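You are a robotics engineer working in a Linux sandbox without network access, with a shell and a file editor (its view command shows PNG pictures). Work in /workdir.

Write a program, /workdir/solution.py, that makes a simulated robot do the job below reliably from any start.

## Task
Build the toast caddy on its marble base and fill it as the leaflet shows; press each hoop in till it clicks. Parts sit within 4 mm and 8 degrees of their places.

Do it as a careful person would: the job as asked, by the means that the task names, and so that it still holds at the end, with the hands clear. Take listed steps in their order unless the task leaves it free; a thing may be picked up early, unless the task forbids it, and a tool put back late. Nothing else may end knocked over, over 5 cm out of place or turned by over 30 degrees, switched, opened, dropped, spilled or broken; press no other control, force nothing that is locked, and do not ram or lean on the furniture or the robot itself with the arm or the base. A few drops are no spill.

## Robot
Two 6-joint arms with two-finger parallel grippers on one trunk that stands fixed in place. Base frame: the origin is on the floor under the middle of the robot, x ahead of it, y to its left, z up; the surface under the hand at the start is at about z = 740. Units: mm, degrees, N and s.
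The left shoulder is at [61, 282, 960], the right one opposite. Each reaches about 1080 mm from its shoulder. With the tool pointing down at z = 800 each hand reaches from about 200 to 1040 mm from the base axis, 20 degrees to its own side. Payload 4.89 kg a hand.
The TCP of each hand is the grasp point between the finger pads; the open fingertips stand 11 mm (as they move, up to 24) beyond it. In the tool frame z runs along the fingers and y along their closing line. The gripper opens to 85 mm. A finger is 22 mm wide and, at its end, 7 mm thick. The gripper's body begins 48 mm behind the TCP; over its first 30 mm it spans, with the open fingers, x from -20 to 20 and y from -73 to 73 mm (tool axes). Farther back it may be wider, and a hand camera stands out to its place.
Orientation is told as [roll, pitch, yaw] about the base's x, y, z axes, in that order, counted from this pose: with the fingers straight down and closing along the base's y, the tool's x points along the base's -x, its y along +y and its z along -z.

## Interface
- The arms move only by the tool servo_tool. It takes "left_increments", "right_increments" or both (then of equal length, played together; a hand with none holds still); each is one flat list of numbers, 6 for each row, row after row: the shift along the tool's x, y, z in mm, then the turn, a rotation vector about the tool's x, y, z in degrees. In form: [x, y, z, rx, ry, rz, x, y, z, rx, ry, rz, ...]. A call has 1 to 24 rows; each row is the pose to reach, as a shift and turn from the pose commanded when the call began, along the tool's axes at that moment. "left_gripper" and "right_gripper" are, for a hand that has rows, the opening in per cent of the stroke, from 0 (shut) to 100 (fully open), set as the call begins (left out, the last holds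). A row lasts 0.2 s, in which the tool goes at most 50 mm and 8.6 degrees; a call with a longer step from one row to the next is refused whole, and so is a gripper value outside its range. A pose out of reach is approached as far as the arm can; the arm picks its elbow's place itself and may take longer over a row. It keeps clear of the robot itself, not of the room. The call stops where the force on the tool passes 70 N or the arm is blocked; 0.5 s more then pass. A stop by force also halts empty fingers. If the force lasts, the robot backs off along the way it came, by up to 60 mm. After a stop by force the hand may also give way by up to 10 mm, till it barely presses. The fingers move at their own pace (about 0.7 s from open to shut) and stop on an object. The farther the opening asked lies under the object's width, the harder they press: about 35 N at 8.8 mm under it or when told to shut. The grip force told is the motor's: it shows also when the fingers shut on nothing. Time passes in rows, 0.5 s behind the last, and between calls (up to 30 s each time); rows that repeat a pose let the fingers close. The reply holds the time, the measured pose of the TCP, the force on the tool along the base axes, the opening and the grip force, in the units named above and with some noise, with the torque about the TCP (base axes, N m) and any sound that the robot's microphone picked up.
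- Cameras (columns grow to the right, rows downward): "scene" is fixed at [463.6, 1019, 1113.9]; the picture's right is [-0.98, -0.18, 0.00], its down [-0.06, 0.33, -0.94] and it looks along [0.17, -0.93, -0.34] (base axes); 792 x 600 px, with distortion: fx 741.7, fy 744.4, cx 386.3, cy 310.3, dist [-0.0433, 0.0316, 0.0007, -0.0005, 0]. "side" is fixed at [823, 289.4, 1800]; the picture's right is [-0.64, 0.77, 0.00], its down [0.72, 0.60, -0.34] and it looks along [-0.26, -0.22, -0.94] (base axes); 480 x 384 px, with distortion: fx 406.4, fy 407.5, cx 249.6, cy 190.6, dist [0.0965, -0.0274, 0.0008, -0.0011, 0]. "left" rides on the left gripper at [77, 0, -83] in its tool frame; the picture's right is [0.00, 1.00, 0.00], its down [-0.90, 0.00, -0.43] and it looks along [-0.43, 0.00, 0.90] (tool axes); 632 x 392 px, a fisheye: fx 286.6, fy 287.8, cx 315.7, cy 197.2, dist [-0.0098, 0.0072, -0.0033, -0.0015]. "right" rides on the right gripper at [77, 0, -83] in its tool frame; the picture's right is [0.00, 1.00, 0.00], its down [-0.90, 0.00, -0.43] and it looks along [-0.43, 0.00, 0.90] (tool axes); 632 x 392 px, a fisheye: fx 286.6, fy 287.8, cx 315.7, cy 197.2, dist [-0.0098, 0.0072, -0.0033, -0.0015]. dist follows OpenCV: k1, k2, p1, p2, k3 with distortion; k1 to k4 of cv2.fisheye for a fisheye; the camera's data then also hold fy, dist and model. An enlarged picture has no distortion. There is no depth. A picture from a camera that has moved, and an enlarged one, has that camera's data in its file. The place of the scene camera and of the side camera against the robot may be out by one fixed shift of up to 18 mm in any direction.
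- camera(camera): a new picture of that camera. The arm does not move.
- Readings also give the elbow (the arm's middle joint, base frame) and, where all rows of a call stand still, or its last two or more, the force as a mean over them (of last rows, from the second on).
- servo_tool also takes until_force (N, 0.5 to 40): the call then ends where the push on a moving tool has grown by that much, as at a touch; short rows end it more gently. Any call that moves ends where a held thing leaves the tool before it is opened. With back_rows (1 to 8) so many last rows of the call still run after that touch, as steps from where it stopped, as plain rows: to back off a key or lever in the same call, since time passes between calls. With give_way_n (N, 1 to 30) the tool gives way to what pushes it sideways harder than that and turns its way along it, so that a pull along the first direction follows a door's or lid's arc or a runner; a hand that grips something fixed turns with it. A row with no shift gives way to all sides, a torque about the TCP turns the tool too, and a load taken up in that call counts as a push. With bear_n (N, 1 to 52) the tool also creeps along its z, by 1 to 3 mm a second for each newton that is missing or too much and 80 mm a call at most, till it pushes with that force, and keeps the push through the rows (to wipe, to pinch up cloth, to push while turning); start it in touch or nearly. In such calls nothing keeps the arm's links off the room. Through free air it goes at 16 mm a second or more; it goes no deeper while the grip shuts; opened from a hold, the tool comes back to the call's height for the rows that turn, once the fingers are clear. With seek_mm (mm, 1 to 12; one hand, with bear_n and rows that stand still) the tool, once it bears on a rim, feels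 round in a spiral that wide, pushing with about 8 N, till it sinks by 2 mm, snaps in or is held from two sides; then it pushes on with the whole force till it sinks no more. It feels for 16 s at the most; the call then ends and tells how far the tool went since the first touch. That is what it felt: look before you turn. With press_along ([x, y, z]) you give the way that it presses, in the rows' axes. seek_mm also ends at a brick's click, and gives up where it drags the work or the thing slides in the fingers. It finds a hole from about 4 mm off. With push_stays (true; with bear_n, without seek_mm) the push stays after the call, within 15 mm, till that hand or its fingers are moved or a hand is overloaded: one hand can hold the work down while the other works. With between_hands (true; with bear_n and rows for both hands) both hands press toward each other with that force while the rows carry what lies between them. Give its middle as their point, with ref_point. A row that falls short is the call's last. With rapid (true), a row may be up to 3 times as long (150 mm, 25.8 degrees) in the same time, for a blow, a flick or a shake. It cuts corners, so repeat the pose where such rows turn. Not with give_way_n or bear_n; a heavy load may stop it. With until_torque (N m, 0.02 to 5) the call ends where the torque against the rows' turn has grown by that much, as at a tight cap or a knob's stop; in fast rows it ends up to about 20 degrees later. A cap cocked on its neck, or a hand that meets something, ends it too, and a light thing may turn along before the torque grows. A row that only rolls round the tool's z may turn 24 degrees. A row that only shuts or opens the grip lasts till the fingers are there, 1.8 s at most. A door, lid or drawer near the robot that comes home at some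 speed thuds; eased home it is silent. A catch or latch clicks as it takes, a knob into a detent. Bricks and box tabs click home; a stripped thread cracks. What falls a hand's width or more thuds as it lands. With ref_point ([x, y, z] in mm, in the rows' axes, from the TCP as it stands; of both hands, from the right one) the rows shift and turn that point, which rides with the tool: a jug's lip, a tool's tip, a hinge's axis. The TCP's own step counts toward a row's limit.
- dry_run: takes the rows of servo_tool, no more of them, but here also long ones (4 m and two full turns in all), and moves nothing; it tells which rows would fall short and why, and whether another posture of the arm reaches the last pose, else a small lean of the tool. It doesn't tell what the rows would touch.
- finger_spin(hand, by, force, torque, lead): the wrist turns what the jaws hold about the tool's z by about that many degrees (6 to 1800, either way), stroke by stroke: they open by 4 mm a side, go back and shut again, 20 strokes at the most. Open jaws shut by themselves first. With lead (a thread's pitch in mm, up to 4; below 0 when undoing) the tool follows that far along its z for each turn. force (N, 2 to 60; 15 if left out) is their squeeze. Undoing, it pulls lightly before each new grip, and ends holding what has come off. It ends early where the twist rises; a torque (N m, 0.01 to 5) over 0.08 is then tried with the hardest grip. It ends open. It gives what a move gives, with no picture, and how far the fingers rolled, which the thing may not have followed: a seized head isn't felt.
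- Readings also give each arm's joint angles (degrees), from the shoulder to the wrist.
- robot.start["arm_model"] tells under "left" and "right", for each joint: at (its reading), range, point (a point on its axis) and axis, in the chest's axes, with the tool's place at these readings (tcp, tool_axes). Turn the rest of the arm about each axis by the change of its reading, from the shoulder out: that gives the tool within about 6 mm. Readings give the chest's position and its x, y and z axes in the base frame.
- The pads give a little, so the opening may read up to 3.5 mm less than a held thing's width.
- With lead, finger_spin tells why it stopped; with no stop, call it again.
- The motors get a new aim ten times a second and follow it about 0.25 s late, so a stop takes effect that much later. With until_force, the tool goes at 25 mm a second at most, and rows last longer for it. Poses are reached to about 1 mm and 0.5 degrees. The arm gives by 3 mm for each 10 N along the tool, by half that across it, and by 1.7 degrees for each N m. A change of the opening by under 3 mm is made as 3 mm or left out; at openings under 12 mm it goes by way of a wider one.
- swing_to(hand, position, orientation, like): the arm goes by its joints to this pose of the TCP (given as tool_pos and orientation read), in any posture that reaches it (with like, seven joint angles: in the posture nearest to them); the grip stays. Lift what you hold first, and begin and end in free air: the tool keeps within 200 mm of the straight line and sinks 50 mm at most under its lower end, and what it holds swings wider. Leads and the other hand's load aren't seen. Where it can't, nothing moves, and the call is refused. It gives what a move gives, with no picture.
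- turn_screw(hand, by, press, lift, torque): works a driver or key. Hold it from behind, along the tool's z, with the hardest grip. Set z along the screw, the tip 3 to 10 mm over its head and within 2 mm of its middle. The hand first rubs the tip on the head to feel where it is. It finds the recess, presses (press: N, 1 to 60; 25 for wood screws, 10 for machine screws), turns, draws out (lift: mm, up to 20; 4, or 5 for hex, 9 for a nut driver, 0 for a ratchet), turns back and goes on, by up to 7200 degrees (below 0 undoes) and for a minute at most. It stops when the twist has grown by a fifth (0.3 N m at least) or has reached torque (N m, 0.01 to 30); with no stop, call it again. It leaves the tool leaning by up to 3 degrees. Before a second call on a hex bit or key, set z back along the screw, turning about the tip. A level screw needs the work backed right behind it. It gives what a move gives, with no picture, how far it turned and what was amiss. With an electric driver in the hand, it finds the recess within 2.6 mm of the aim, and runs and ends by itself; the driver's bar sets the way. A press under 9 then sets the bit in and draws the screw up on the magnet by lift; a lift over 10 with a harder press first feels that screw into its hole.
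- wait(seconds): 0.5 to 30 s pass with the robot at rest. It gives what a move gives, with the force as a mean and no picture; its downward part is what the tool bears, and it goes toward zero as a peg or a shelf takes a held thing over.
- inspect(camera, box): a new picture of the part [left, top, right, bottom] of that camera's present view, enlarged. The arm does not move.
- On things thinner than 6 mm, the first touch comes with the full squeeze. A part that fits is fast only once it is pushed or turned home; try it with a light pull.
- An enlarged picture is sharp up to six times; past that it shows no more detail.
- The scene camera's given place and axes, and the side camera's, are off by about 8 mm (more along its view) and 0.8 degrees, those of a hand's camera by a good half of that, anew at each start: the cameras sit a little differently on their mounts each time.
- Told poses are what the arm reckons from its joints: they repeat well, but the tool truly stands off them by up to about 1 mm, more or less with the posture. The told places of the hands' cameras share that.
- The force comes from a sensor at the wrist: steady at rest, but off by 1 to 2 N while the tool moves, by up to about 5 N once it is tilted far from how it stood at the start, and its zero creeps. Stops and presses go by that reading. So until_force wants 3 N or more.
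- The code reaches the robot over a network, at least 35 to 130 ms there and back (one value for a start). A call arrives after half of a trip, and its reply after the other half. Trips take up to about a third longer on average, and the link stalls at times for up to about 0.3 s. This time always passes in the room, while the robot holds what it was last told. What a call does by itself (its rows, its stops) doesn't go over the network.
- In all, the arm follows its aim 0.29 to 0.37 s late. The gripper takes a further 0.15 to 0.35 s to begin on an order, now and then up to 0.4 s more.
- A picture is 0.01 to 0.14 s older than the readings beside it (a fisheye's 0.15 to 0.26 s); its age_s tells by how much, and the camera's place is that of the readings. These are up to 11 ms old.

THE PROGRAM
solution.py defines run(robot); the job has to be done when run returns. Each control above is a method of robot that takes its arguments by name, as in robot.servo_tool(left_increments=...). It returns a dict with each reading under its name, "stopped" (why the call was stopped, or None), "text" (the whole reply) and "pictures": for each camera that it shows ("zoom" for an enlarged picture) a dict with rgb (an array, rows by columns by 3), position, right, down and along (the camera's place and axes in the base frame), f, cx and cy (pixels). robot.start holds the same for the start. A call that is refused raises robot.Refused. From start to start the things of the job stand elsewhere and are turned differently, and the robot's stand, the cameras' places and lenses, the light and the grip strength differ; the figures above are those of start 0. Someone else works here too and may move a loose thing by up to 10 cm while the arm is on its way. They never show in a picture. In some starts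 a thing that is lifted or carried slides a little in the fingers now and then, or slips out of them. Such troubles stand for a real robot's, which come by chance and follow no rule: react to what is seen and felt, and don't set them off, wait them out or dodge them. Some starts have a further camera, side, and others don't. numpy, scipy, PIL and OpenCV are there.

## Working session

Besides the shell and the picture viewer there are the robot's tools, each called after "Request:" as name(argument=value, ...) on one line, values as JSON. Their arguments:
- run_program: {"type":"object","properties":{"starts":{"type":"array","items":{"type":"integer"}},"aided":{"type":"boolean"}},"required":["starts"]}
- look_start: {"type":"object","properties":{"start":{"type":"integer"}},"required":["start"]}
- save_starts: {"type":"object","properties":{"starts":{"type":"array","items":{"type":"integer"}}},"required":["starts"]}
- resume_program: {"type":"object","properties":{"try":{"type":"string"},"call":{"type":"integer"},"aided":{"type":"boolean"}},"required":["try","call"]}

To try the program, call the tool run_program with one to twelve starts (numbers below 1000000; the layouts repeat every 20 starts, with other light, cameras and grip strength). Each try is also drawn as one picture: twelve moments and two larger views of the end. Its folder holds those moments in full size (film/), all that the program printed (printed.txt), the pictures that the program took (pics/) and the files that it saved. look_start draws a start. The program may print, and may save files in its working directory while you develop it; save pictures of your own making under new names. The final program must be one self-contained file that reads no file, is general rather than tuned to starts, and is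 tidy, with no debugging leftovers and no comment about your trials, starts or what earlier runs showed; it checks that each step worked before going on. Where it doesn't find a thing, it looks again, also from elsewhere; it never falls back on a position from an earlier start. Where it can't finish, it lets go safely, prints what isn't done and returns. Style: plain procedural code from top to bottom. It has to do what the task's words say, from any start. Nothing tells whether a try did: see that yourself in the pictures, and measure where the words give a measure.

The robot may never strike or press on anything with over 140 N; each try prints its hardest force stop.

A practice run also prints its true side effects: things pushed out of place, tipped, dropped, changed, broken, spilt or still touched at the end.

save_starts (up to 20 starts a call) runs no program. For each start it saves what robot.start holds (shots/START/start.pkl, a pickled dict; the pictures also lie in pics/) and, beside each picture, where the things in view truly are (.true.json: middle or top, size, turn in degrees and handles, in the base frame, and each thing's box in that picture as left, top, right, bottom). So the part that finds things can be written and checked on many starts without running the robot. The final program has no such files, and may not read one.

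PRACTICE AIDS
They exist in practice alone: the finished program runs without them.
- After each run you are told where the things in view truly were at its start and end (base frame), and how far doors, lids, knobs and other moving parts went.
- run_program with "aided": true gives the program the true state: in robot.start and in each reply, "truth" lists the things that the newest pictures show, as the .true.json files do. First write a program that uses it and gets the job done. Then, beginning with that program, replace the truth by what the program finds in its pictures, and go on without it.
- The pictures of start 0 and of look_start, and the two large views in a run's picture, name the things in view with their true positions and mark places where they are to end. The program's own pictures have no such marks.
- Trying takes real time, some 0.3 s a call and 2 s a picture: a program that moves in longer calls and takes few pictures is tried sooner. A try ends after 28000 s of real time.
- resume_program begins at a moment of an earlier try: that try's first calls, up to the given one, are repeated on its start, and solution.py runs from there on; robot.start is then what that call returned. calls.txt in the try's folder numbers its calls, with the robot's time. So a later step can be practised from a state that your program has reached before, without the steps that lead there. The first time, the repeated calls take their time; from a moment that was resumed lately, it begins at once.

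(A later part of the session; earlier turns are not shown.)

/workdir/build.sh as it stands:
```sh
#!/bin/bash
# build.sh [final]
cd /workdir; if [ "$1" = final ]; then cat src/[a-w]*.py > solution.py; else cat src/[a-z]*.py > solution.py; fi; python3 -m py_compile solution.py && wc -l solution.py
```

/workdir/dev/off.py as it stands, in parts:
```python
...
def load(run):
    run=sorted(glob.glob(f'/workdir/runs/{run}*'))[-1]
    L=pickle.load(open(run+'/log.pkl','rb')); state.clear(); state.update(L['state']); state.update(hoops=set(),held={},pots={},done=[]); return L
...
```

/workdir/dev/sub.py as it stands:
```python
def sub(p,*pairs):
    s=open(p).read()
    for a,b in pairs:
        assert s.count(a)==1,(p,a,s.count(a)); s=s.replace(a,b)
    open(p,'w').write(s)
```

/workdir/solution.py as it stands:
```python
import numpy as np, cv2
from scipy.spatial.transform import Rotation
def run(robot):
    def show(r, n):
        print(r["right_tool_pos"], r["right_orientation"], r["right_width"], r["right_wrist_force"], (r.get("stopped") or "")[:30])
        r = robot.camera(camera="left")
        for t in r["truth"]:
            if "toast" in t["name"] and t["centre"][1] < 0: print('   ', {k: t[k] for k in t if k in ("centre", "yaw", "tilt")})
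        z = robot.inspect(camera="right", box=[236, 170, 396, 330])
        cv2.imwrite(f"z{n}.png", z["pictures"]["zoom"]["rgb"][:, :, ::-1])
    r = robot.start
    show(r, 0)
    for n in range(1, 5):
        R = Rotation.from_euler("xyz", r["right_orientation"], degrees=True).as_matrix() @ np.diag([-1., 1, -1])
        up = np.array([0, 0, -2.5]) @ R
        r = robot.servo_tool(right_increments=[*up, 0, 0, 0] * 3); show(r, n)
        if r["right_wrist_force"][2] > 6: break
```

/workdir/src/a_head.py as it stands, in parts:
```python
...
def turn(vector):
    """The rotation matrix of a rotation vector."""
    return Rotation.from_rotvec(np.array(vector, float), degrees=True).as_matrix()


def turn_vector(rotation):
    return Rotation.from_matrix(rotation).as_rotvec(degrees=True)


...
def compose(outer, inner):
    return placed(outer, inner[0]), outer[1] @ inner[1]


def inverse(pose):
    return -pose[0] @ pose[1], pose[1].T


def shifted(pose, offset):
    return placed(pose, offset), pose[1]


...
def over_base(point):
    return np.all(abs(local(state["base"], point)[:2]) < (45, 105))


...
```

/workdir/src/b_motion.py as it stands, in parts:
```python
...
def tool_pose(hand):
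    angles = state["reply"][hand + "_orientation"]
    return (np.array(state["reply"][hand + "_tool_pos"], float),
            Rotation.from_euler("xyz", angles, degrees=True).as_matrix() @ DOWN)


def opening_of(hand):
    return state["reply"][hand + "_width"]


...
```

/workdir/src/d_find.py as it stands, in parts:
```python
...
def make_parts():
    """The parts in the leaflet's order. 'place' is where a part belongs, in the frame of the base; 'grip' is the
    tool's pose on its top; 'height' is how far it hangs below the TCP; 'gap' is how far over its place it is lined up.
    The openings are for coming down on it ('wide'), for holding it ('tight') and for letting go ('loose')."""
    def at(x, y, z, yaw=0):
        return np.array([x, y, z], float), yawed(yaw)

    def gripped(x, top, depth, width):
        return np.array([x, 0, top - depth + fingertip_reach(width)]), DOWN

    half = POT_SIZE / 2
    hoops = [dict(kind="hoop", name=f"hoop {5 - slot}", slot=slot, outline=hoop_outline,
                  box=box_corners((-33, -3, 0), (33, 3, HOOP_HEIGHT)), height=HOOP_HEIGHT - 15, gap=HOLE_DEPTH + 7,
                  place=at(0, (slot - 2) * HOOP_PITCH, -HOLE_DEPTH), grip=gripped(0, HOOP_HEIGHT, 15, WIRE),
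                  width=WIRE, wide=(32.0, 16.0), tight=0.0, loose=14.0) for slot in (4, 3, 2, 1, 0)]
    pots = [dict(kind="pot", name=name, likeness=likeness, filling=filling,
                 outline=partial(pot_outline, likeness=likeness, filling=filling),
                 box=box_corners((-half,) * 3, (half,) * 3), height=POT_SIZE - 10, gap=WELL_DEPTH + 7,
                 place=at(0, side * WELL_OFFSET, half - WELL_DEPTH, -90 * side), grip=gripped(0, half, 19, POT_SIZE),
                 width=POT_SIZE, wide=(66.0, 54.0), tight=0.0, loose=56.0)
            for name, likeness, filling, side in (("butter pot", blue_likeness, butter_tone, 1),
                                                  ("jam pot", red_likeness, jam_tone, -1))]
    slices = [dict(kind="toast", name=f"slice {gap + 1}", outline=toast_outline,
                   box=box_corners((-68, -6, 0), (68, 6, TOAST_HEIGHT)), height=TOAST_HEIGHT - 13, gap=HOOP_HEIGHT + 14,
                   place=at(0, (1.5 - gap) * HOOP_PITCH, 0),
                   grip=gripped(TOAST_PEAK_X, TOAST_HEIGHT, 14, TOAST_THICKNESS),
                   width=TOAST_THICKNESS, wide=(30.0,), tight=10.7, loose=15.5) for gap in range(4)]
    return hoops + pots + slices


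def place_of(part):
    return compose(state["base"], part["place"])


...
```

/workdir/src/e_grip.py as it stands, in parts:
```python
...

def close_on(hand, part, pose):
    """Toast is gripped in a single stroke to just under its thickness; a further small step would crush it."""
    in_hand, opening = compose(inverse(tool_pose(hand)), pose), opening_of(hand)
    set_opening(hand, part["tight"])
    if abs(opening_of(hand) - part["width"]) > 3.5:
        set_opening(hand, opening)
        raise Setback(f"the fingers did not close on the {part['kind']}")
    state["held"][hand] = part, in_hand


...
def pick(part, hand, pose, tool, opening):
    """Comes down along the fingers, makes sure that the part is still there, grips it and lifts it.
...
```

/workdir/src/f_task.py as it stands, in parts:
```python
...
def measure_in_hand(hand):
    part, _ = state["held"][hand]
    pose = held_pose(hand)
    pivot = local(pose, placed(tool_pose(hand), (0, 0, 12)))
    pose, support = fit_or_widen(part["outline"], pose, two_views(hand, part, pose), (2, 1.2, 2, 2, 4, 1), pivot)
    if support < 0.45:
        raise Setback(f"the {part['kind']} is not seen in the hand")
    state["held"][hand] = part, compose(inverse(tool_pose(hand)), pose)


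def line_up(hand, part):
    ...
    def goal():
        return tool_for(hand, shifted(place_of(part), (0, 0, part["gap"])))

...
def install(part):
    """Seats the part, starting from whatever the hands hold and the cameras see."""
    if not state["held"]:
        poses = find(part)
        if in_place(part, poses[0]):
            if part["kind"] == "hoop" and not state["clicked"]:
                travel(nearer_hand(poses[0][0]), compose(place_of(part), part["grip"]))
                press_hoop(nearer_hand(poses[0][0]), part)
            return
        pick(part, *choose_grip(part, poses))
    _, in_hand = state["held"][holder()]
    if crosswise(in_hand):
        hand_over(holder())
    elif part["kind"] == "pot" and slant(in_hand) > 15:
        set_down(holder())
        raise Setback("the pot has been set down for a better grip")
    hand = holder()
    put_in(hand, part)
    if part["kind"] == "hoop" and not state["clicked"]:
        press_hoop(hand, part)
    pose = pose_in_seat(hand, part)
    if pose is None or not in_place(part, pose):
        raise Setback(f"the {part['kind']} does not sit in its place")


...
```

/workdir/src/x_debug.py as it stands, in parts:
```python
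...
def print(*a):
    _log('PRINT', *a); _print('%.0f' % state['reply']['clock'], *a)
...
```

View /workdir/v/a.png

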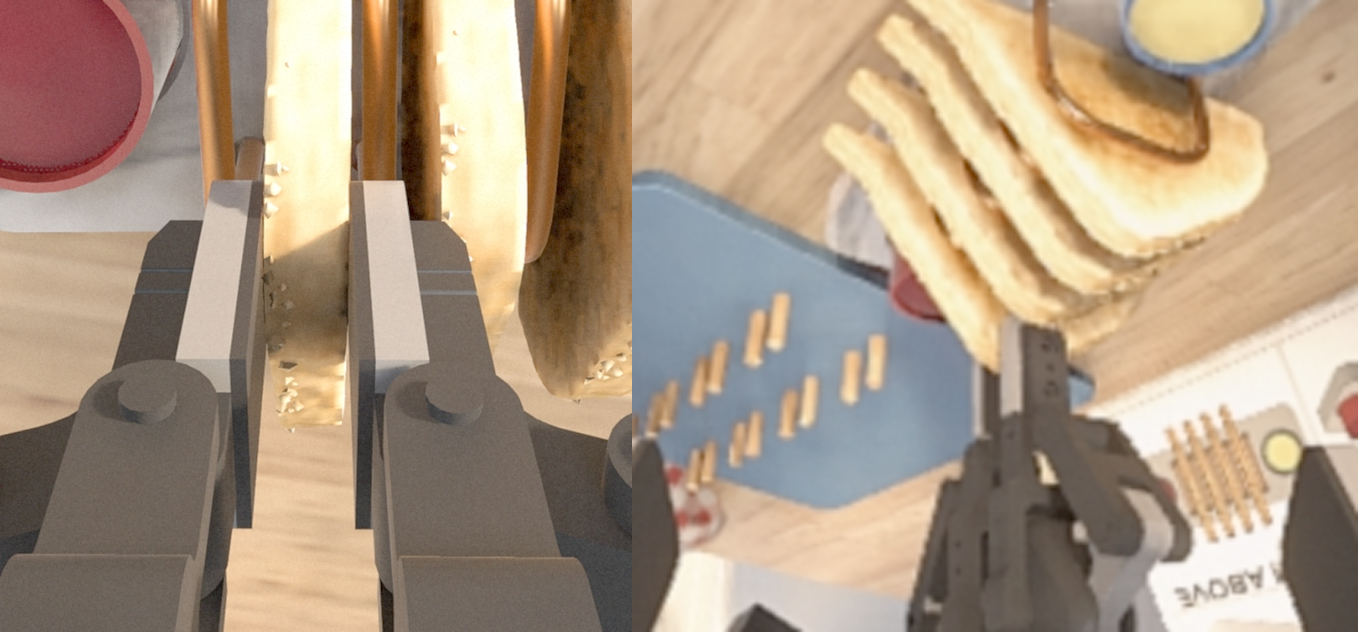

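```bash
cd /workdir && cat > /tmp/ed.py <<'EOF'
exec(open('dev/sub.py').read())
sub('src/d_find.py',
('''    """The parts in the leaflet's order. 'place' is where a part belongs, in the frame of the base; 'grip' is the
    tool's pose on its top; 'height' is how far it hangs below the TCP; 'gap' is how far over its place it is lined up.
    The openings are for coming down on it ('wide'), for holding it ('tight') and for letting go ('loose')."""
''','''    """The parts in the leaflet's order. 'place' is where a part belongs, in the frame of the base; 'poise' is its
    pose over that place before it goes in; 'grip' is the tool's pose on its top; 'height' is how far it hangs below
    the TCP. The openings are for coming down on it ('wide'), for holding it ('tight') and for letting go ('loose').
    The fingers are too thick for the gap between two slices, so a slice goes in leaning away from the one before,
    and one that stands in the caddy is taken by its very tip."""
'''),
('''height=HOOP_HEIGHT - 15, gap=HOLE_DEPTH + 7,
                  place=at(0, (slot - 2) * HOOP_PITCH, -HOLE_DEPTH), grip=gripped(0, HOOP_HEIGHT, 15, WIRE),
''','''height=HOOP_HEIGHT - 15,
                  place=at(0, (slot - 2) * HOOP_PITCH, -HOLE_DEPTH), poise=at(0, 0, HOLE_DEPTH + 7),
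                  grip=gripped(0, HOOP_HEIGHT, 15, WIRE),
'''),
('''height=POT_SIZE - 10, gap=WELL_DEPTH + 7,
                 place=at(0, side * WELL_OFFSET, half - WELL_DEPTH, -90 * side), grip=gripped(0, half, 19, POT_SIZE),
''','''height=POT_SIZE - 10,
                 place=at(0, side * WELL_OFFSET, half - WELL_DEPTH, -90 * side), poise=at(0, 0, WELL_DEPTH + 7),
                 grip=gripped(0, half, 19, POT_SIZE),
'''),
('''height=TOAST_HEIGHT - 13, gap=HOOP_HEIGHT + 14,
                   place=at(0, (1.5 - gap) * HOOP_PITCH, 0),
                   grip=gripped(TOAST_PEAK_X, TOAST_HEIGHT, 14, TOAST_THICKNESS),
''','''height=TOAST_HEIGHT - 13,
                   place=at(0, (1.5 - gap) * HOOP_PITCH, 0), poise=((TOAST_HEIGHT + 5) * UP, turn([2, 0, 0])),
                   grip=gripped(TOAST_PEAK_X, TOAST_HEIGHT, 14, TOAST_THICKNESS),
                   by_tip=dict(grip=gripped(TOAST_PEAK_X, TOAST_HEIGHT, 6, TOAST_THICKNESS), wide=(17.0,)),
'''))
sub('src/e_grip.py',
('''def close_on(hand, part, pose):
    """Toast is gripped in a single stroke to just under its thickness; a further small step would crush it."""
    in_hand, opening = compose(inverse(tool_pose(hand)), pose), opening_of(hand)
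''','''def note_held(hand, part, pose):
    """Toast lies flat between the pads, whatever its rough outline suggests."""
    position, rotation = compose(inverse(tool_pose(hand)), pose)
    if part["kind"] == "toast":
        position, rotation = position * [1, 0, 1], DOWN @ turn(turn_vector(DOWN @ rotation) * [0, 1, 0])
    state["held"][hand] = part, (position, rotation)


def close_on(hand, part, pose):
    """Toast is gripped in a single stroke to just under its thickness; a further small step would crush it."""
    opening = opening_of(hand)
'''),
('''    state["held"][hand] = part, in_hand
''','''    note_held(hand, part, pose)
'''))
sub('src/f_task.py',
('''    state["held"][hand] = part, compose(inverse(tool_pose(hand)), pose)
''','''    note_held(hand, part, pose)
'''),
('shifted(place_of(part), (0, 0, part["gap"]))','compose(place_of(part), part["poise"])'),
('''            return
        pick(part,''','''            return
        if part["kind"] == "toast" and over_base(poses[0][0]):
            part = dict(part, **part["by_tip"])
        pick(part,'''))
EOF
python3 /tmp/ed.py; cat > src/y_off.py <<'EOF'

# DEBUG: first placement of each slice is offset, to force a regrip
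_put0 = put_in
def put_in(hand, part):
    seen = _D.setdefault('offs', set()); key = (state['lens']['left']['f'], part['name'])
    if part['kind'] == 'toast' and key not in seen:
        seen.add(key); rnd = np.random.default_rng(int(key[0] * 1000) + len(seen))
        part = dict(part, place=shifted(part['place'], (rnd.choice([-1, 1]) * rnd.uniform(4.5, 8), rnd.uniform(-1, 2), 0)))
    return _put0(hand, part)
EOF
./build.sh; grep -n "gap" src/[a-w]*.py | grep -v "^src/c_" | cut -c1-140
```

```text
1828 solution.py
src/b_motion.py:163:def hands_gap(first, second):
src/b_motion.py:177:    if side_of(hand) * (goal[0][1] - neighbour[0][1]) < 30 or min(hands_gap(pose, neighbour) for pose in way) < 15:
src/d_find.py:9:    The fingers are too thick for the gap between two slices, so a slice goes in leaning away from the one before,
src/d_find.py:31:    slices = [dict(kind="toast", name=f"slice {gap + 1}", outline=toast_outline,
src/d_find.py:33:                   place=at(0, (1.5 - gap) * HOOP_PITCH, 0), poise=((TOAST_HEIGHT + 5) * UP, turn([2, 0, 0])),
src/d_find.py:36:                   width=TOAST_THICKNESS, wide=(30.0,), tight=10.7, loose=15.5) for gap in range(4)]
src/e_grip.py:97:    gaps = wire_points(hoops)[:, None] - wire_points([pose])
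src/e_grip.py:98:    return np.any((np.linalg.norm(gaps[..., :2], axis=-1) < WIRE) & (gaps[..., 2] > 2))
src/e_grip.py:234:    gap = -local(tool_pose(giver), placed(tool, (0, 0, fingertip_reach(part["width"])))) @ (top @ rotation)
src/e_grip.py:235:    tool = shifted(tool, (0, 0, -max(gap + 15, 0)))
```

Request:
run_program(starts=[124,125,133,137], aided=true)

```text
start 124: the program ran to its end; ended at 699 s after 425 calls; force stops 0; side effects: none; picture: runs/035_start124/film.png
truly, at the start (base frame, mm): marble caddy base middle [645.0, -5.0, 751.0], turned 11.0 degrees; red jam pot middle [501.0, 173.0, 762.0], turned 91.0 degrees; blue butter pot middle [529.0, 256.0, 768.0], turned 83.0 degrees; toast triangle middle [665.0, -202.0, 788.0], turned -3.0 degrees; toast triangle middle [661.0, -268.0, 788.0], turned -3.0 degrees; toast triangle middle [657.0, -334.0, 788.0], turned -3.0 degrees; toast triangle middle [653.0, -399.0, 788.0], turned -3.0 degrees; copper hoop middle [634.0, 385.0, 783.0], turned 0.0 degrees; copper hoop middle [634.0, 335.0, 783.0], turned 0.0 degrees; copper hoop middle [634.0, 285.0, 783.0], turned 0.0 degrees; copper hoop middle [634.0, 235.0, 783.0], turned 0.0 degrees; copper hoop middle [634.0, 185.0, 783.0], turned 0.0 degrees; blue cooling board middle [678.0, -302.0, 759.0], turned -93.0 degrees; black parts board middle [694.0, 285.0, 752.0], turned -90.0 degrees; napkin middle [677.0, -570.0, 763.0], its own corners [[683.0, -585.0, 741.0], [740.0, -651.0, 745.0], [752.0, -579.0, 771.0], [557.0, -483.0, 743.0]], 23% lying open
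truly, at the end (base frame, mm): marble caddy base middle [645.0, -5.0, 751.0], turned 11.0 degrees; red jam pot middle [660.0, -87.0, 768.0], turned -179.0 degrees; blue butter pot middle [629.0, 76.0, 768.0], turned 1.0 degrees; toast triangle middle [637.0, 31.0, 800.0], turned 11.0 degrees; toast triangle middle [640.0, 7.0, 800.0], turned 10.0 degrees; toast triangle middle [647.0, -14.0, 800.0], turned 10.0 degrees; toast triangle middle [651.0, -38.0, 800.0], turned 10.0 degrees; copper hoop middle [654.0, -52.0, 779.0], turned 11.0 degrees; copper hoop middle [649.0, -28.0, 779.0], turned 11.0 degrees; copper hoop middle [645.0, -5.0, 779.0], turned 11.0 degrees; copper hoop middle [640.0, 19.0, 779.0], turned 11.0 degrees; copper hoop middle [636.0, 43.0, 779.0], turned 11.0 degrees; napkin middle [677.0, -570.0, 763.0], its own corners [[683.0, -585.0, 741.0], [740.0, -651.0, 745.0], [752.0, -579.0, 771.0], [557.0, -483.0, 743.0]], 23% lying open; blue cooling board middle [678.0, -302.0, 759.0], turned -93.0 degrees; black parts board middle [694.0, 285.0, 752.0], turned -90.0 degrees
416 slice 1: the toast does not sit in its place
500 slice 2: the toast does not sit in its place
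583 slice 3: the toast does not sit in its place
654 slice 4: the toast does not sit in its place
699 The caddy is built and filled.

start 125: the program ran to its end; ended at 619 s after 409 calls; force stops 0; side effects: none; picture: runs/035_start125/film.png
truly, at the start (base frame, mm): marble caddy base middle [648.0, -54.0, 751.0], turned -2.0 degrees; red jam pot middle [533.0, -30.0, 762.0], turned 81.0 degrees; blue butter pot middle [603.0, 404.0, 767.0], turned 153.0 degrees; toast triangle middle [610.0, -249.0, 788.0], turned -4.0 degrees; toast triangle middle [605.0, -315.0, 788.0], turned -4.0 degrees; toast triangle middle [600.0, -380.0, 788.0], turned -4.0 degrees; toast triangle middle [596.0, -446.0, 788.0], turned -4.0 degrees; copper hoop middle [584.0, 335.0, 783.0], turned 0.0 degrees; copper hoop middle [584.0, 285.0, 783.0], turned 0.0 degrees; copper hoop middle [584.0, 235.0, 783.0], turned 0.0 degrees; copper hoop middle [584.0, 185.0, 783.0], turned 0.0 degrees; copper hoop middle [584.0, 135.0, 783.0], turned 0.0 degrees; blue cooling board middle [622.0, -349.0, 759.0], turned -94.0 degrees; black parts board middle [644.0, 235.0, 752.0], turned -90.0 degrees; napkin middle [627.0, -620.0, 763.0], its own corners [[633.0, -635.0, 741.0], [690.0, -701.0, 745.0], [702.0, -629.0, 771.0], [507.0, -533.0, 743.0]], 23% lying open
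truly, at the end (base frame, mm): marble caddy base middle [647.0, -54.0, 751.0], turned -2.0 degrees; red jam pot middle [643.0, -138.0, 768.0], turned 169.0 degrees; blue butter pot middle [651.0, 29.0, 768.0], turned 60.0 degrees; toast triangle middle [649.0, -17.0, 800.0], turned -2.0 degrees; toast triangle middle [647.0, -42.0, 800.0], turned -2.0 degrees; toast triangle middle [646.0, -66.0, 800.0], turned -3.0 degrees; toast triangle middle [644.0, -89.0, 800.0], turned -3.0 degrees; copper hoop middle [645.0, -102.0, 779.0], turned -2.0 degrees; copper hoop middle [646.0, -78.0, 779.0], turned -2.0 degrees; copper hoop middle [647.0, -54.0, 779.0], turned -2.0 degrees; copper hoop middle [648.0, -30.0, 779.0], turned -2.0 degrees; copper hoop middle [649.0, -6.0, 779.0], turned -3.0 degrees; napkin middle [627.0, -620.0, 763.0], its own corners [[633.0, -635.0, 741.0], [690.0, -701.0, 745.0], [702.0, -629.0, 771.0], [507.0, -533.0, 743.0]], 23% lying open; blue cooling board middle [622.0, -349.0, 759.0], turned -94.0 degrees; black parts board middle [644.0, 235.0, 752.0], turned -90.0 degrees
374 slice 1: the toast does not sit in its place
438 slice 2: the toast does not sit in its place
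506 slice 3: the toast does not sit in its place
576 slice 4: the toast does not sit in its place
619 The caddy is built and filled.

start 133: the program ran to its end; ended at 677 s after 438 calls; force stops 0; side effects: none; picture: runs/035_start133/film.png
truly, at the start (base frame, mm): marble caddy base middle [697.0, 94.0, 751.0], turned -34.0 degrees; red jam pot middle [853.0, 375.0, 768.0], turned -51.0 degrees; blue butter pot middle [769.0, 391.0, 772.0], turned 87.0 degrees; toast triangle middle [653.0, -103.0, 788.0], turned -1.0 degrees; toast triangle middle [652.0, -169.0, 788.0], turned -1.0 degrees; toast triangle middle [651.0, -235.0, 788.0], turned -1.0 degrees; toast triangle middle [651.0, -301.0, 788.0], turned -1.0 degrees; copper hoop middle [626.0, 485.0, 783.0], turned 0.0 degrees; copper hoop middle [627.0, 435.0, 783.0], turned 0.0 degrees; copper hoop middle [627.0, 385.0, 783.0], turned 0.0 degrees; copper hoop middle [627.0, 335.0, 783.0], turned 0.0 degrees; copper hoop middle [627.0, 285.0, 783.0], turned 0.0 degrees; blue cooling board middle [671.0, -202.0, 759.0], turned -91.0 degrees; napkin middle [676.0, -470.0, 763.0], its own corners [[683.0, -485.0, 741.0], [739.0, -551.0, 745.0], [752.0, -479.0, 771.0], [557.0, -383.0, 743.0]], 23% lying open; black parts board middle [687.0, 385.0, 752.0], turned -90.0 degrees; leaflet middle [964.0, 113.0, 873.0], turned -91.0 degrees
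truly, at the end (base frame, mm): marble caddy base middle [697.0, 94.0, 751.0], turned -34.0 degrees; red jam pot middle [650.0, 25.0, 768.0], turned 19.0 degrees; blue butter pot middle [743.0, 163.0, 768.0], turned -34.0 degrees; toast triangle middle [718.0, 125.0, 800.0], turned -34.0 degrees; toast triangle middle [703.0, 104.0, 800.0], turned -34.0 degrees; toast triangle middle [688.0, 84.0, 800.0], turned -34.0 degrees; toast triangle middle [676.0, 65.0, 800.0], turned -34.0 degrees; copper hoop middle [670.0, 54.0, 779.0], turned -34.0 degrees; copper hoop middle [683.0, 74.0, 779.0], turned -34.0 degrees; copper hoop middle [697.0, 94.0, 779.0], turned -34.0 degrees; copper hoop middle [710.0, 114.0, 779.0], turned -34.0 degrees; copper hoop middle [724.0, 134.0, 779.0], turned -34.0 degrees; napkin middle [676.0, -470.0, 763.0], its own corners [[683.0, -485.0, 741.0], [739.0, -551.0, 745.0], [752.0, -479.0, 771.0], [557.0, -383.0, 743.0]], 23% lying open; black parts board middle [687.0, 385.0, 752.0], turned -90.0 degrees
391 slice 1: the toast does not sit in its place
469 slice 2: the toast does not sit in its place
547 slice 3: the toast does not sit in its place
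627 slice 4: the toast does not sit in its place
677 The caddy is built and filled.

start 137: the program ran to its end; ended at 684 s after 423 calls; force stops 0; side effects: none; picture: runs/035_start137/film.png
truly, at the start (base frame, mm): marble caddy base middle [615.0, 51.0, 751.0], turned -2.0 degrees; red jam pot middle [729.0, 424.0, 772.0], turned 32.0 degrees; blue butter pot middle [715.0, 149.0, 762.0], turned 5.0 degrees; toast triangle middle [605.0, -153.0, 788.0], turned 1.0 degrees; toast triangle middle [607.0, -219.0, 788.0], turned 1.0 degrees; toast triangle middle [608.0, -285.0, 788.0], turned 1.0 degrees; toast triangle middle [610.0, -351.0, 788.0], turned 1.0 degrees; copper hoop middle [584.0, 435.0, 783.0], turned 0.0 degrees; copper hoop middle [584.0, 385.0, 783.0], turned 0.0 degrees; copper hoop middle [584.0, 335.0, 783.0], turned 0.0 degrees; copper hoop middle [584.0, 285.0, 783.0], turned 0.0 degrees; copper hoop middle [584.0, 235.0, 783.0], turned 0.0 degrees; blue cooling board middle [626.0, -252.0, 759.0], turned -89.0 degrees; black parts board middle [644.0, 335.0, 752.0], turned -90.0 degrees; napkin middle [626.0, -520.0, 763.0], its own corners [[633.0, -535.0, 741.0], [689.0, -601.0, 745.0], [702.0, -529.0, 771.0], [507.0, -433.0, 743.0]], 23% lying open
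truly, at the end (base frame, mm): marble caddy base middle [615.0, 51.0, 751.0], turned -2.0 degrees; red jam pot middle [613.0, -32.0, 768.0], turned 121.0 degrees; blue butter pot middle [617.0, 134.0, 768.0], turned -119.0 degrees; toast triangle middle [617.0, 87.0, 800.0], turned -2.0 degrees; toast triangle middle [616.0, 63.0, 800.0], turned -2.0 degrees; toast triangle middle [616.0, 38.0, 800.0], turned -2.0 degrees; toast triangle middle [615.0, 14.0, 800.0], turned -2.0 degrees; copper hoop middle [614.0, 3.0, 779.0], turned -2.0 degrees; copper hoop middle [615.0, 27.0, 779.0], turned -2.0 degrees; copper hoop middle [615.0, 51.0, 779.0], turned -2.0 degrees; copper hoop middle [616.0, 75.0, 779.0], turned -2.0 degrees; copper hoop middle [617.0, 99.0, 779.0], turned -1.0 degrees; napkin middle [626.0, -520.0, 763.0], its own corners [[633.0, -535.0, 741.0], [689.0, -601.0, 745.0], [702.0, -529.0, 771.0], [507.0, -433.0, 743.0]], 23% lying open; black parts board middle [644.0, 335.0, 752.0], turned -90.0 degrees; blue cooling board middle [626.0, -252.0, 759.0], turned -89.0 degrees
394 slice 1: the toast does not sit in its place
472 slice 2: the toast does not sit in its place
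552 slice 3: the toast does not sit in its place
634 slice 4: the toast does not sit in its place
684 The caddy is built and filled.
```

```bash
cd /workdir && rm src/y_off.py; cat > dev/final.py <<'EOF'
# true end errors relative to the true base, from the last truth in the logs
import sys,glob,pickle,numpy as np
E={'toast':[], 'hoop':[], 'pot':[]}
for run in sorted(sum([glob.glob('/workdir/runs/'+a+'*') for a in sys.argv[1:]],[])):
    if 'is built' not in open(run+'/printed.txt').read(): continue
    L=pickle.load(open(run+'/log.pkl','rb')); T=L['views'][-1]['truth']+L['views'][-2]['truth']
    T=list({(t['name'],tuple(t['centre'])):t for t in T}.values())
    b=[t for t in T if 'marble' in t['name']][0]; a=np.radians(b['yaw']); R=np.array([[np.cos(a),-np.sin(a)],[np.sin(a),np.cos(a)]])
    for t in T:
        for k,ys in (('toast',[36,12,-12,-36]),('hoop',[-48,-24,0,24,48]),('pot',[83,-83])):
            if k in t['name']:
                p=(np.array(t['centre'][:2])-b['centre'][:2])@R; i=np.argmin(abs(p[1]-np.array(ys)))
                E[k].append((p[0],p[1]-ys[i],i,int(run.split('start')[1])))
np.set_printoptions(precision=2,suppress=True)
for k,v in E.items():
    v=np.array(v); d=np.hypot(v[:,0],v[:,1]); print(k,len(v),'mean',v[:,:2].mean(0),'std',v[:,:2].std(0),'max',d.max().round(1),v[np.argsort(-d)[:3]].round(1).tolist())
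    if k=='toast': print('  y by slice',[v[v[:,2]==i,1].mean().round(2) for i in range(4)])
EOF
python3 dev/final.py 035; python3 dev/final.py 028 029 030 031; python3 dev/toaststat.py 035 | head -7; grep -n "PRINT" runs/035_start133/log.txt | sed -n 3p;  n=$(grep -n "PRINT" runs/035_start133/log.txt | sed -n 3p | cut -d: -f1); sed -n "$((n+1)),$((n+42))p" runs/035_start133/log.txt | grep -v "refit_base\|registered" | cut -c1-200
```

```text
toast 16 mean [-0.34  0.43] std [1.13 1.12] max 2.8 [[0.2, 2.8, 2.0, 124.0], [-2.6, 0.7, 1.0, 124.0], [-0.4, 2.5, 3.0, 124.0]]
  y by slice [np.float64(0.85), np.float64(0.1), np.float64(0.12), np.float64(0.65)]
hoop 20 mean [0.03 0.08] std [0.34 0.28] max 0.9 [[0.3, 0.8, 4.0, 124.0], [0.8, 0.0, 1.0, 137.0], [-0.5, 0.7, 1.0, 124.0]]
pot 8 mean [-0.25 -0.29] std [0.77 0.36] max 1.5 [[-1.1, -1.1, 1.0, 125.0], [1.1, 0.1, 0.0, 125.0], [-0.9, -0.4, 1.0, 124.0]]
toast 128 mean [-0.31  0.72] std [0.88 0.74] max 2.6 [[-1.9, 1.7, 2.0, 110.0], [-1.3, 2.2, 0.0, 108.0], [-1.5, 2.1, 1.0, 101.0]]
  y by slice [np.float64(0.83), np.float64(0.66), np.float64(0.7), np.float64(0.69)]
hoop 160 mean [-0.03 -0.  ] std [0.39 0.34] max 1.2 [[-0.6, 1.0, 1.0, 114.0], [-0.7, -0.8, 4.0, 114.0], [-0.8, 0.7, 1.0, 108.0]]
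pot 64 mean [-0.   -0.16] std [0.77 0.61] max 2.2 [[-1.9, -1.0, 1.0, 102.0], [-0.2, -1.9, 0.0, 102.0], [1.3, -1.0, 1.0, 107.0]]
grip xyz | rot xyz | true centre xyz, yaw | final d xyz | final rot
32
[  0.3    0.01 -21.1   -0.29   0.29  -0.35  -7.44   0.03 -52.07   0.06  -2.54   0.32   0.04  -0.35  -0.82  -0.28]
[1.1  0.58 4.24 0.69 0.74 0.62 0.9  0.52 4.05 0.35 4.33 0.94 0.62 0.33 0.54 0.38]
[ -2.39  -1.15 -28.44  -1.97  -1.94  -1.64  -9.5   -1.19 -57.33  -0.6   -8.49  -1.35  -1.47  -0.94  -1.87  -0.97]
[  2.77   0.93 -15.97   0.84   1.72   1.14  -5.97   0.94 -47.14   0.5    6.54   2.01   1.46   0.45   1.14   0.38]
035_start125 [  0.7   0.  -17.3  -0.1   0.   -0.4  -7.8  -0.4 -48.1   0.4  -8.5   1.8  -0.2  -0.7  -1.1  -0.5]
471: 546.9 #357 PRINT slice 3: the toast does not sit in its place
 546.9 #357 > recover []
 548.9 #358   servo left 6 {} [710.7, 278.6, 1019.4] [-0.1, -33.2, -96.3] F [0.5, -1.9, 3.1] w 85.1 0.1   
 553.0 #359   servo left 17 {} [479.8, 499.6, 1040.0] [0.2, -0.1, 0.1] F [-1.0, -1.2, -0.6] w 85.1 0.0   
 553.0 #359 > install ['slice 3']
 553.0 #359 > pose_in_seat ['left', 'slice 3']
 557.4 #360   servo right 19 {} [481.0, -499.9, 1039.8] [0.0, -0.1, 0.1] F [0.1, 0.5, -0.5] w 16.0 0.0   
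 561.1 #361   servo left 15 {} [695.8, 79.6, 872.0] [-0.1, 0.3, -34.6] F [-0.3, 0.2, 0.7] w 85.1 0.1   
 564.7 #362   servo right 15 {'right_gripper': 100.0} [547.3, 9.2, 962.0] [0.2, -32.4, 27.4] F [-0.3, -0.6, -1.0] w 85.1 0.1   
 564.7 #364 FIT156 fit_or_widen toast_outline [110, 111] sup 0.72 [685.9, 90.0, 761.4] [0.5, 0.6, -34.3] delta [-6.6, 2.1, -0.5] [0.5, 0.6, 0.2] ERR [2.0, -0.5, -0.6] true yaw -34.0 tilt 0
 564.7 #365 GRIP 1 left [685.9, 90.0, 761.4] [0.5, 0.6, -34.3] tool [692.   84.8 855.4] yaw/tilt [-34.   1.   1.  -0.] open 17.0 clear 50.0 cpu 0.0
 564.7 #365 > pick ['slice 3', 'left', 17.0]
 566.4 #366   servo left 4 {'left_gripper': 20.0} [692.2, 84.3, 919.9] [0.8, 0.4, -34.4] F [-0.6, -0.3, -0.3] w 16.7 0.1   
 570.0 #367   servo left 15 {'until_force': 5.0} [692.3, 84.4, 855.7] [0.7, 0.3, -34.4] F [-1.0, -0.5, 0.5] w 16.7 0.1   
 570.0 #368 FIT157 pick toast_outline [112] sup 0.89 [684.4, 90.2, 761.4] [-0.3, 0.5, -34.9] delta [-1.4, -0.7, -0.0] [-0.8, -0.1, -0.7] ERR [0.8, 0.1, -0.6] true yaw -34.0 tilt 0
 571.3 #369   servo left 1 {'left_gripper': 12.6} [692.3, 84.4, 855.8] [0.8, 0.3, -34.4] F [-1.2, -0.4, 0.7] w 11.2 1.2   
 573.8 #370   servo left 9 {'until_force': 6.5} [692.1, 84.3, 887.9] [0.7, 0.3, -34.4] F [-1.2, 0.0, -0.4] w 11.2 1.0   
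 573.8 #370 > put_in ['left', 'slice 3']
 575.2 #371   servo left 4 {} [691.8, 84.8, 934.8] [0.7, 0.3, -34.4] F [-0.4, -0.8, -0.6] w 10.8 0.2   
 576.5 #372   servo left 3 {} [697.8, 79.2, 934.1] [-0.1, -0.2, -34.4] F [-1.0, -0.3, 0.5] w 10.8 0.6   
 576.5 #373 > line_up ['left', 'slice 3']
 577.8 #374   servo left 3 {'until_force': 5.0} [696.3, 77.2, 937.9] [1.7, -0.2, -34.4] F [-0.2, 0.1, -0.6] w 10.8 0.5   
 577.8 #376 FIT161 fit_or_widen toast_outline [114, 115] sup 0.69 [690.2, 83.9, 844.9] [1.7, -0.4, -34.8] delta [0.2, -0.7, 1.4] [-0.0, -0.5, -0.4] ERR [0.4, 0.1, 0.9] true yaw -35.0 tilt 1
 579.2 #377   servo left 3 {} [696.6, 76.2, 935.8] [2.4, 0.0, -34.4] F [-0.5, -1.1, 0.4] w 11.2 1.0   
 580.5 #378   servo left 3 {} [695.3, 76.7, 936.0] [2.4, 0.0, -34.4] F [-1.0, -0.5, -0.2] w 10.8 1.0   
 584.9 #379   servo left 19 {'until_force': 5.0} [694.5, 76.3, 854.6] [2.4, 0.0, -34.4] F [-0.1, -0.3, 0.7] w 10.8 0.8   
 586.1 #380   servo left 1 {'left_gripper': 18.2} [694.5, 76.3, 854.1] [2.4, 0.0, -34.4] F [-0.8, -0.4, 0.2] w 16.0 0.0   
 586.1 #380 > pose_in_seat ['left', 'slice 3']
 587.4 #381   servo left 3 {} [694.8, 76.1, 872.4] [2.4, 0.0, -34.4] F [-0.4, 0.5, -0.7] w 16.0 0.0   
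 588.6 #382   servo left 3 {} [696.5, 81.2, 871.3] [0.1, 0.3, -34.5] F [-1.2, -0.6, 0.6] w 16.0 0.1   
 588.6 #384 FIT164 fit_or_widen toast_outline [116, 117] sup 0.82 [688.4, 84.6, 762.4] [-0.5, -0.9, -35.2] delta [-1.4, -1.2, 0.5] [-0.5, -0.9, -0.6] ERR [0.1, 1.3, 0.4] true yaw -34.0 tilt 0
 588.6 #384 > install ['slice 4']
 591.4 #385   servo right 10 {'right_gripper': 100.0} [633.1, -205.3, 986.2] [0.1, 10.2, 0.3] F [0.6, 1.3, -0.4] w 85.1 0.0   
 591.4 #386 FIT165 find_toast toast_outline [118] sup 0.06 [650.5, -111.6, 749.9] [5.4, 0.1, -0.6] delta [-0.5, -5.6, -0.1] [5.4, 0.1, -0.6] ERR [-0.5, 185.8, -0.3] true yaw -1.0 tilt 0
 591.4 #386 FIT166 find_toast toast_outline [118] sup 0.07 [651.0, -177.8, 749.7] [0.0, -0.0, -0.1] delta [-0.0, -5.8, -0.2] [0.0, -0.0, -0.1] ERR [-0.0, 123.2, -0.3] true yaw -1.0 tilt 0
 591.4 #386 FIT167 find_toast toast_outline [118] sup 0.07 [651.0, -225.4, 749.7] [-0.0, -0.1, -1.1] delta [0.0, 12.6, -0.2] [-0.0, -0.1, -1.1] ERR [-0.0, 75.6, -0.3] true yaw -1.0 tilt 0
```

```bash
cd /workdir && ls src dev && cat build.sh && ./build.sh && wc -l solution.py && awk 'length>120' src/[a-w]*.py
```

```text
dev:
e1.py
e2.py
e3.py
e4.py
final.py
gaps.py
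hoopset.py
lib0.py
lib1.py
margins.py
mkdrop.sh
mkresume.py
mkscen.sh
off.py
picks.py
potfits.py
potset.py
prof.py
show.py
src_old
sub.py
t1.py
t2.py
t3.py
t4.py
t5.py
t6.py
t7.py
t8.py
t9.py
t_cal.py
t_col.py
t_hoop.py
t_hoop2.py
t_pot.py
t_pot2.py
t_stand.py
toaststat.py
x_toast.py
y_drop.py
y_drop_old.py
y_scen.py

src:
a_head.py
b_motion.py
c_vision.py
d_find.py
e_grip.py
f_task.py
x_debug.py
#!/bin/bash
# build.sh [final]
cd /workdir; if [ "$1" = final ]; then cat src/[a-w]*.py > solution.py; else cat src/[a-z]*.py > solution.py; fi; python3 -m py_compile solution.py && wc -l solution.py
1819 solution.py
1819 solution.py
```

```bash
cd /workdir && cat src/a_head.py src/b_motion.py
```

```text
"""Builds the toast caddy as the leaflet shows: five hoops, two pots, four slices of toast.

Parts are found with the hand cameras: roughly by matching their plan in a picture laid flat on
the table, then exactly by fitting their outline to the edges in enlarged pictures.
A pose is a pair (position, rotation matrix) in the base frame; units are mm, degrees and N.
"""
from contextlib import suppress
from functools import partial

import cv2
import numpy as np
from scipy.ndimage import gaussian_filter1d, map_coordinates, maximum_filter, maximum_filter1d
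from scipy.spatial import cKDTree
from scipy.spatial.transform import Rotation

# ---------------------------------------------------------------- sizes of the parts

TABLE_Z = 740.0
BOARD_SIZE = (300.0, 300.0, 10.0)
BASE_SIZE = (95.0, 226.0, 22.0)
STAND_SIZE = (90.0, 260.0, 14.0)
STAND_PITCH = 50.0
HOOP_PITCH = 24.0
HOOP_SPAN = 60.0
HOOP_HEIGHT = 66.5
HOOP_BEND = 18.0
WIRE = 5.0
HOLE_RADIUS = 2.95
HOLE_DEPTH = 16.0
WELL_OFFSET = 83.0
WELL_DEPTH = 16.0
WELL_RADIUS = 22.7
POT_SIZE = 44.0
POT_CHAMFER = 2.0
MOUTH_RADIUS = 19.5
TOAST_THICKNESS = 11.5
TOAST_HEIGHT = 76.0
TOAST_PEAK_X = 7.0
TOAST_PITCH = 66.0
TOAST_PROFILE = np.array([
    (-69.5, 0), (68, 0), (66.6, 17.4), (63.7, 28.9), (55.7, 42.2), (45.3, 50.8), (33.7, 59.6), (21.4, 68),
    (13.7, 73), (6.9, 75.5), (-0.9, 74.6), (-8.4, 69.4), (-20.7, 56), (-32.3, 42.2), (-40.1, 34),
    (-46.9, 24.5), (-51.1, 16.7), (-60.1, 9.3), (-66.8, 5.4)])

MARBLE_TINT = np.array([1.04, 1.0, 0.96])

HANDS = ("left", "right")
STROKE = 85.0
FINGER_WIDTH = 22.0
HEADROOM = 132.0
UP = np.array([0.0, 0.0, 1.0])
DOWN = np.diag([-1.0, 1.0, -1.0])
# Balls (x, y, z, radius) in the tool's frame that cover the fingers, the camera, the gripper and the wrist.
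HAND_BALLS = np.array([(0, 42, 0, 22), (0, -42, 0, 22), (0, 42, -45, 35), (0, -42, -45, 35), (77, 0, -83, 25),
                       (0, 0, -100, 48), (0, 0, -165, 55), (0, 0, -230, 60), (0, 0, -300, 95)], float)

state = {}


class Setback(Exception):
    """A step did not go as planned; it is tried again after a fresh look."""


class OutOfReach(Setback):
    """The arm fell short of a pose."""


# ---------------------------------------------------------------- geometry

def unit(vectors):
    return vectors / (np.linalg.norm(vectors, axis=-1, keepdims=True) + 1e-12)


def turn(vector):
    """The rotation matrix of a rotation vector."""
    return Rotation.from_rotvec(np.array(vector, float), degrees=True).as_matrix()


def turn_vector(rotation):
    return Rotation.from_matrix(rotation).as_rotvec(degrees=True)


def yawed(angle):
    return turn([0, 0, angle])


def heading(direction):
    return np.degrees(np.arctan2(direction[1], direction[0]))


def wrapped(angle, period=360.0):
    return (angle + period / 2) % period - period / 2


def angle_between(first, second):
    return np.degrees(np.arccos(np.clip(unit(first) @ unit(second), -1, 1)))


def placed(pose, points):
    """Points given in the frame of the pose, in the outer frame."""
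    return pose[0] + np.asarray(points, float) @ pose[1].T


def local(pose, points):
    return (np.asarray(points, float) - pose[0]) @ pose[1]


def compose(outer, inner):
    return placed(outer, inner[0]), outer[1] @ inner[1]


def inverse(pose):
    return -pose[0] @ pose[1], pose[1].T


def shifted(pose, offset):
    return placed(pose, offset), pose[1]


def box_corners(low, high):
    return np.array([(x, y, z) for x in (low[0], high[0]) for y in (low[1], high[1])
                     for z in (low[2], high[2])], float)


def fingertip_reach(opening):
    """How far the fingertips stand beyond the TCP: they swing on an arc as they shut."""
    return 24.0 - 13.0 * (max(opening - 8.0, 0.0) / (STROKE - 8.0)) ** 2.3


def axes_from(x, z):
    return np.column_stack([x, np.cross(z, x), z])


def frame_along(axis):
    """The least turn that takes z to the axis."""
    pivot = np.cross(UP, axis) + [1e-9, 0, 0]
    return turn(unit(pivot) * angle_between(UP, axis))


def over_base(point):
    return np.all(abs(local(state["base"], point)[:2]) < (45, 105))


def on_table(points):
    """Which points are on the open table, and not behind the foot of the leaflet that stands beyond the base."""
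    x, y, _ = np.moveaxis(points, -1, 0)
    base_x, base_y, _ = state["base"][0]
    return (x > 250) & (x < 960) & (abs(y) < 720) & ((x < base_x + 235) | (abs(y - base_y) > 270))


# ---------------------------------------------------------------- moving the arms

def command(control, **arguments):
    try:
        reply = getattr(state["robot"], control)(**arguments)
    except state["robot"].Refused as refusal:
        raise Setback(f"the robot refused a move ({refusal})")
    state["reply"].update(reply)
    return reply


def tool_pose(hand):
    angles = state["reply"][hand + "_orientation"]
    return (np.array(state["reply"][hand + "_tool_pos"], float),
            Rotation.from_euler("xyz", angles, degrees=True).as_matrix() @ DOWN)


def opening_of(hand):
    return state["reply"][hand + "_width"]


def grip_force(hand):
    return state["reply"][hand + "_gripper_force"]


def other(hand):
    return "right" if hand == "left" else "left"


def side_of(hand):
    return 1 if hand == "left" else -1


def nearer_hand(point):
    return "left" if point[1] > 0 else "right"


def rows_to(hand, poses):
    """The poses as shifts and turns from where the tool is."""
    origin = inverse(tool_pose(hand))
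    return [np.append(shift, turn_vector(rotation)) for shift, rotation in (compose(origin, pose) for pose in poses)]


def in_reach(hand, poses):
    reply = command("dry_run", **{hand + "_increments": np.ravel(rows_to(hand, poses)).tolist()})
    return "fall short" not in reply["text"]


def servo(hand, rows, opening=None, **options):
    """Runs the rows. Returns whether they ended early at a touch."""
    options[hand + "_increments"] = np.ravel(rows).tolist()
    if opening is not None:
        options[hand + "_gripper"] = float(np.clip(100 * opening / STROKE, 0, 100))
    reply = command("servo_tool", **options)
    stopped = reply["stopped"] or ""
    state["clicked"] |= any(word in str(reply.get("heard")) for word in ("snap", "click"))
    for holder, (part, _) in list(state["held"].items()):
        if opening_of(holder) < part["width"] - 3.6 or (holder == hand and "left the tool" in stopped):
            state["last seen"] = held_pose(holder)[0]
            del state["held"][holder]
            raise Setback(f"the {part['kind']} slipped out of the fingers")
    if stopped and "until_force" not in options:
        raise Setback(stopped)
    return bool(stopped)


def held_pose(hand):
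    return compose(tool_pose(hand), state["held"][hand][1])


def set_opening(hand, opening):
    servo(hand, [np.zeros(6)], opening)


def yaw_and_tilt(rotation):
    """A tool's orientation as a yaw, and the tilt away from pointing straight down that precedes it."""
    x, y, z, w = Rotation.from_matrix(rotation @ DOWN).as_quat()
    yaw = wrapped(np.degrees(2 * np.arctan2(z, w)))
    return yaw, turn_vector(yawed(-yaw) @ rotation @ DOWN)


def path_between(start, goal, step):
    """Poses on the straight way to the goal, easing in and out, without what is finer than the arm can do.
    The wrist never turns through the back, where its stop is."""
    shift = np.where(abs(goal[0] - start[0]) > 0.4, goal[0] - start[0], 0)
    rotation = goal[1] if np.linalg.norm(turn_vector(start[1].T @ goal[1])) > 0.45 else start[1]
    (first_yaw, first_tilt), (last_yaw, last_tilt) = yaw_and_tilt(start[1]), yaw_and_tilt(rotation)
    angle = np.hypot(last_yaw - first_yaw, np.linalg.norm(last_tilt - first_tilt))
    count = int(np.ceil(max(np.linalg.norm(shift) / step, angle / 7.0, 1e-6)))
    shares = np.cumsum(np.convolve(np.ones(count) / count, [0.5, 0.5]))
    return [(start[0] + share * shift,
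             yawed(first_yaw + share * (last_yaw - first_yaw))
             @ turn(first_tilt + share * (last_tilt - first_tilt)) @ DOWN) for share in [*shares, 1.0]]


def move(hand, goal, opening=None, step=40.0, **options):
    """Goes straight to the goal. Returns whether the move ended early at a touch."""
    path = path_between(tool_pose(hand), goal, step)
    for leg in np.array_split(np.arange(len(path)), int(np.ceil(len(path) / 22))):
        if servo(hand, rows_to(hand, [path[i] for i in leg]), opening, **options):
            return True
        if miss(hand, path[leg[-1]]) > 12:
            raise OutOfReach("the arm does not get where it should")
        opening = None
    return False


def miss(hand, goal):
    """How far the tool is from the goal, with a degree counted as a millimetre."""
    return np.linalg.norm(rows_to(hand, [goal]))


def settle(hand, goal, tolerance=1.3):
    for _ in range(2):
        if miss(hand, goal) > tolerance:
            move(hand, goal, step=15.0)
    if miss(hand, goal) > 3:
        raise Setback("the arm does not reach its goal")


def moved_by(hand, shift):
    position, rotation = tool_pose(hand)
    return position + shift, rotation


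def feel(hand, goal, force=5.0, step=5.0):
    """Goes slowly to the goal. Returns whether it touched something on the way."""
    return move(hand, goal, step=step, until_force=force)


def back_off(hand, distance):
    move(hand, shifted(tool_pose(hand), (0, 0, -distance)), step=20.0)


def at_height(pose, z):
    return np.append(pose[0][:2], z), pose[1]


def clear_height(hand):
    """The TCP's height at which the hand and its load pass over all that stands on the table."""
    load = state["held"][hand][0]["height"] if hand in state["held"] else 0
    return state["table"] + HEADROOM + load


def rise(hand, z=None):
    z = z or clear_height(hand)
    if tool_pose(hand)[0][2] < z - 3:
        move(hand, at_height(tool_pose(hand), z), step=25.0)


def parking(hand):
    return np.array([480.0, 500.0 * side_of(hand), state["table"] + 300]), DOWN


def park(hand):
    if miss(hand, parking(hand)) > 10:
        rise(hand)
        move(hand, parking(hand))


def hands_gap(first, second):
    """The room between two hands at these poses."""
    first, second = (placed(pose, HAND_BALLS[:, :3]) for pose in (first, second))
    radii = HAND_BALLS[:, 3]
    return np.min(np.linalg.norm(first[:, None] - second, axis=-1) - radii[:, None] - radii)


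def travel(hand, goal, opening=None):
    """Goes to the goal, or over it where it lies low, without sweeping through things on the table.
    The other hand is parked first if it is in the way, or if the arms would cross."""
    rise(hand)
    over = at_height(goal, max(goal[0][2], clear_height(hand)))
    way = path_between(tool_pose(hand), over, 30.0) + path_between(over, goal, 30.0)
    neighbour = tool_pose(other(hand))
    if side_of(hand) * (goal[0][1] - neighbour[0][1]) < 30 or min(hands_gap(pose, neighbour) for pose in way) < 15:
        park(other(hand))
    move(hand, over, opening)
```

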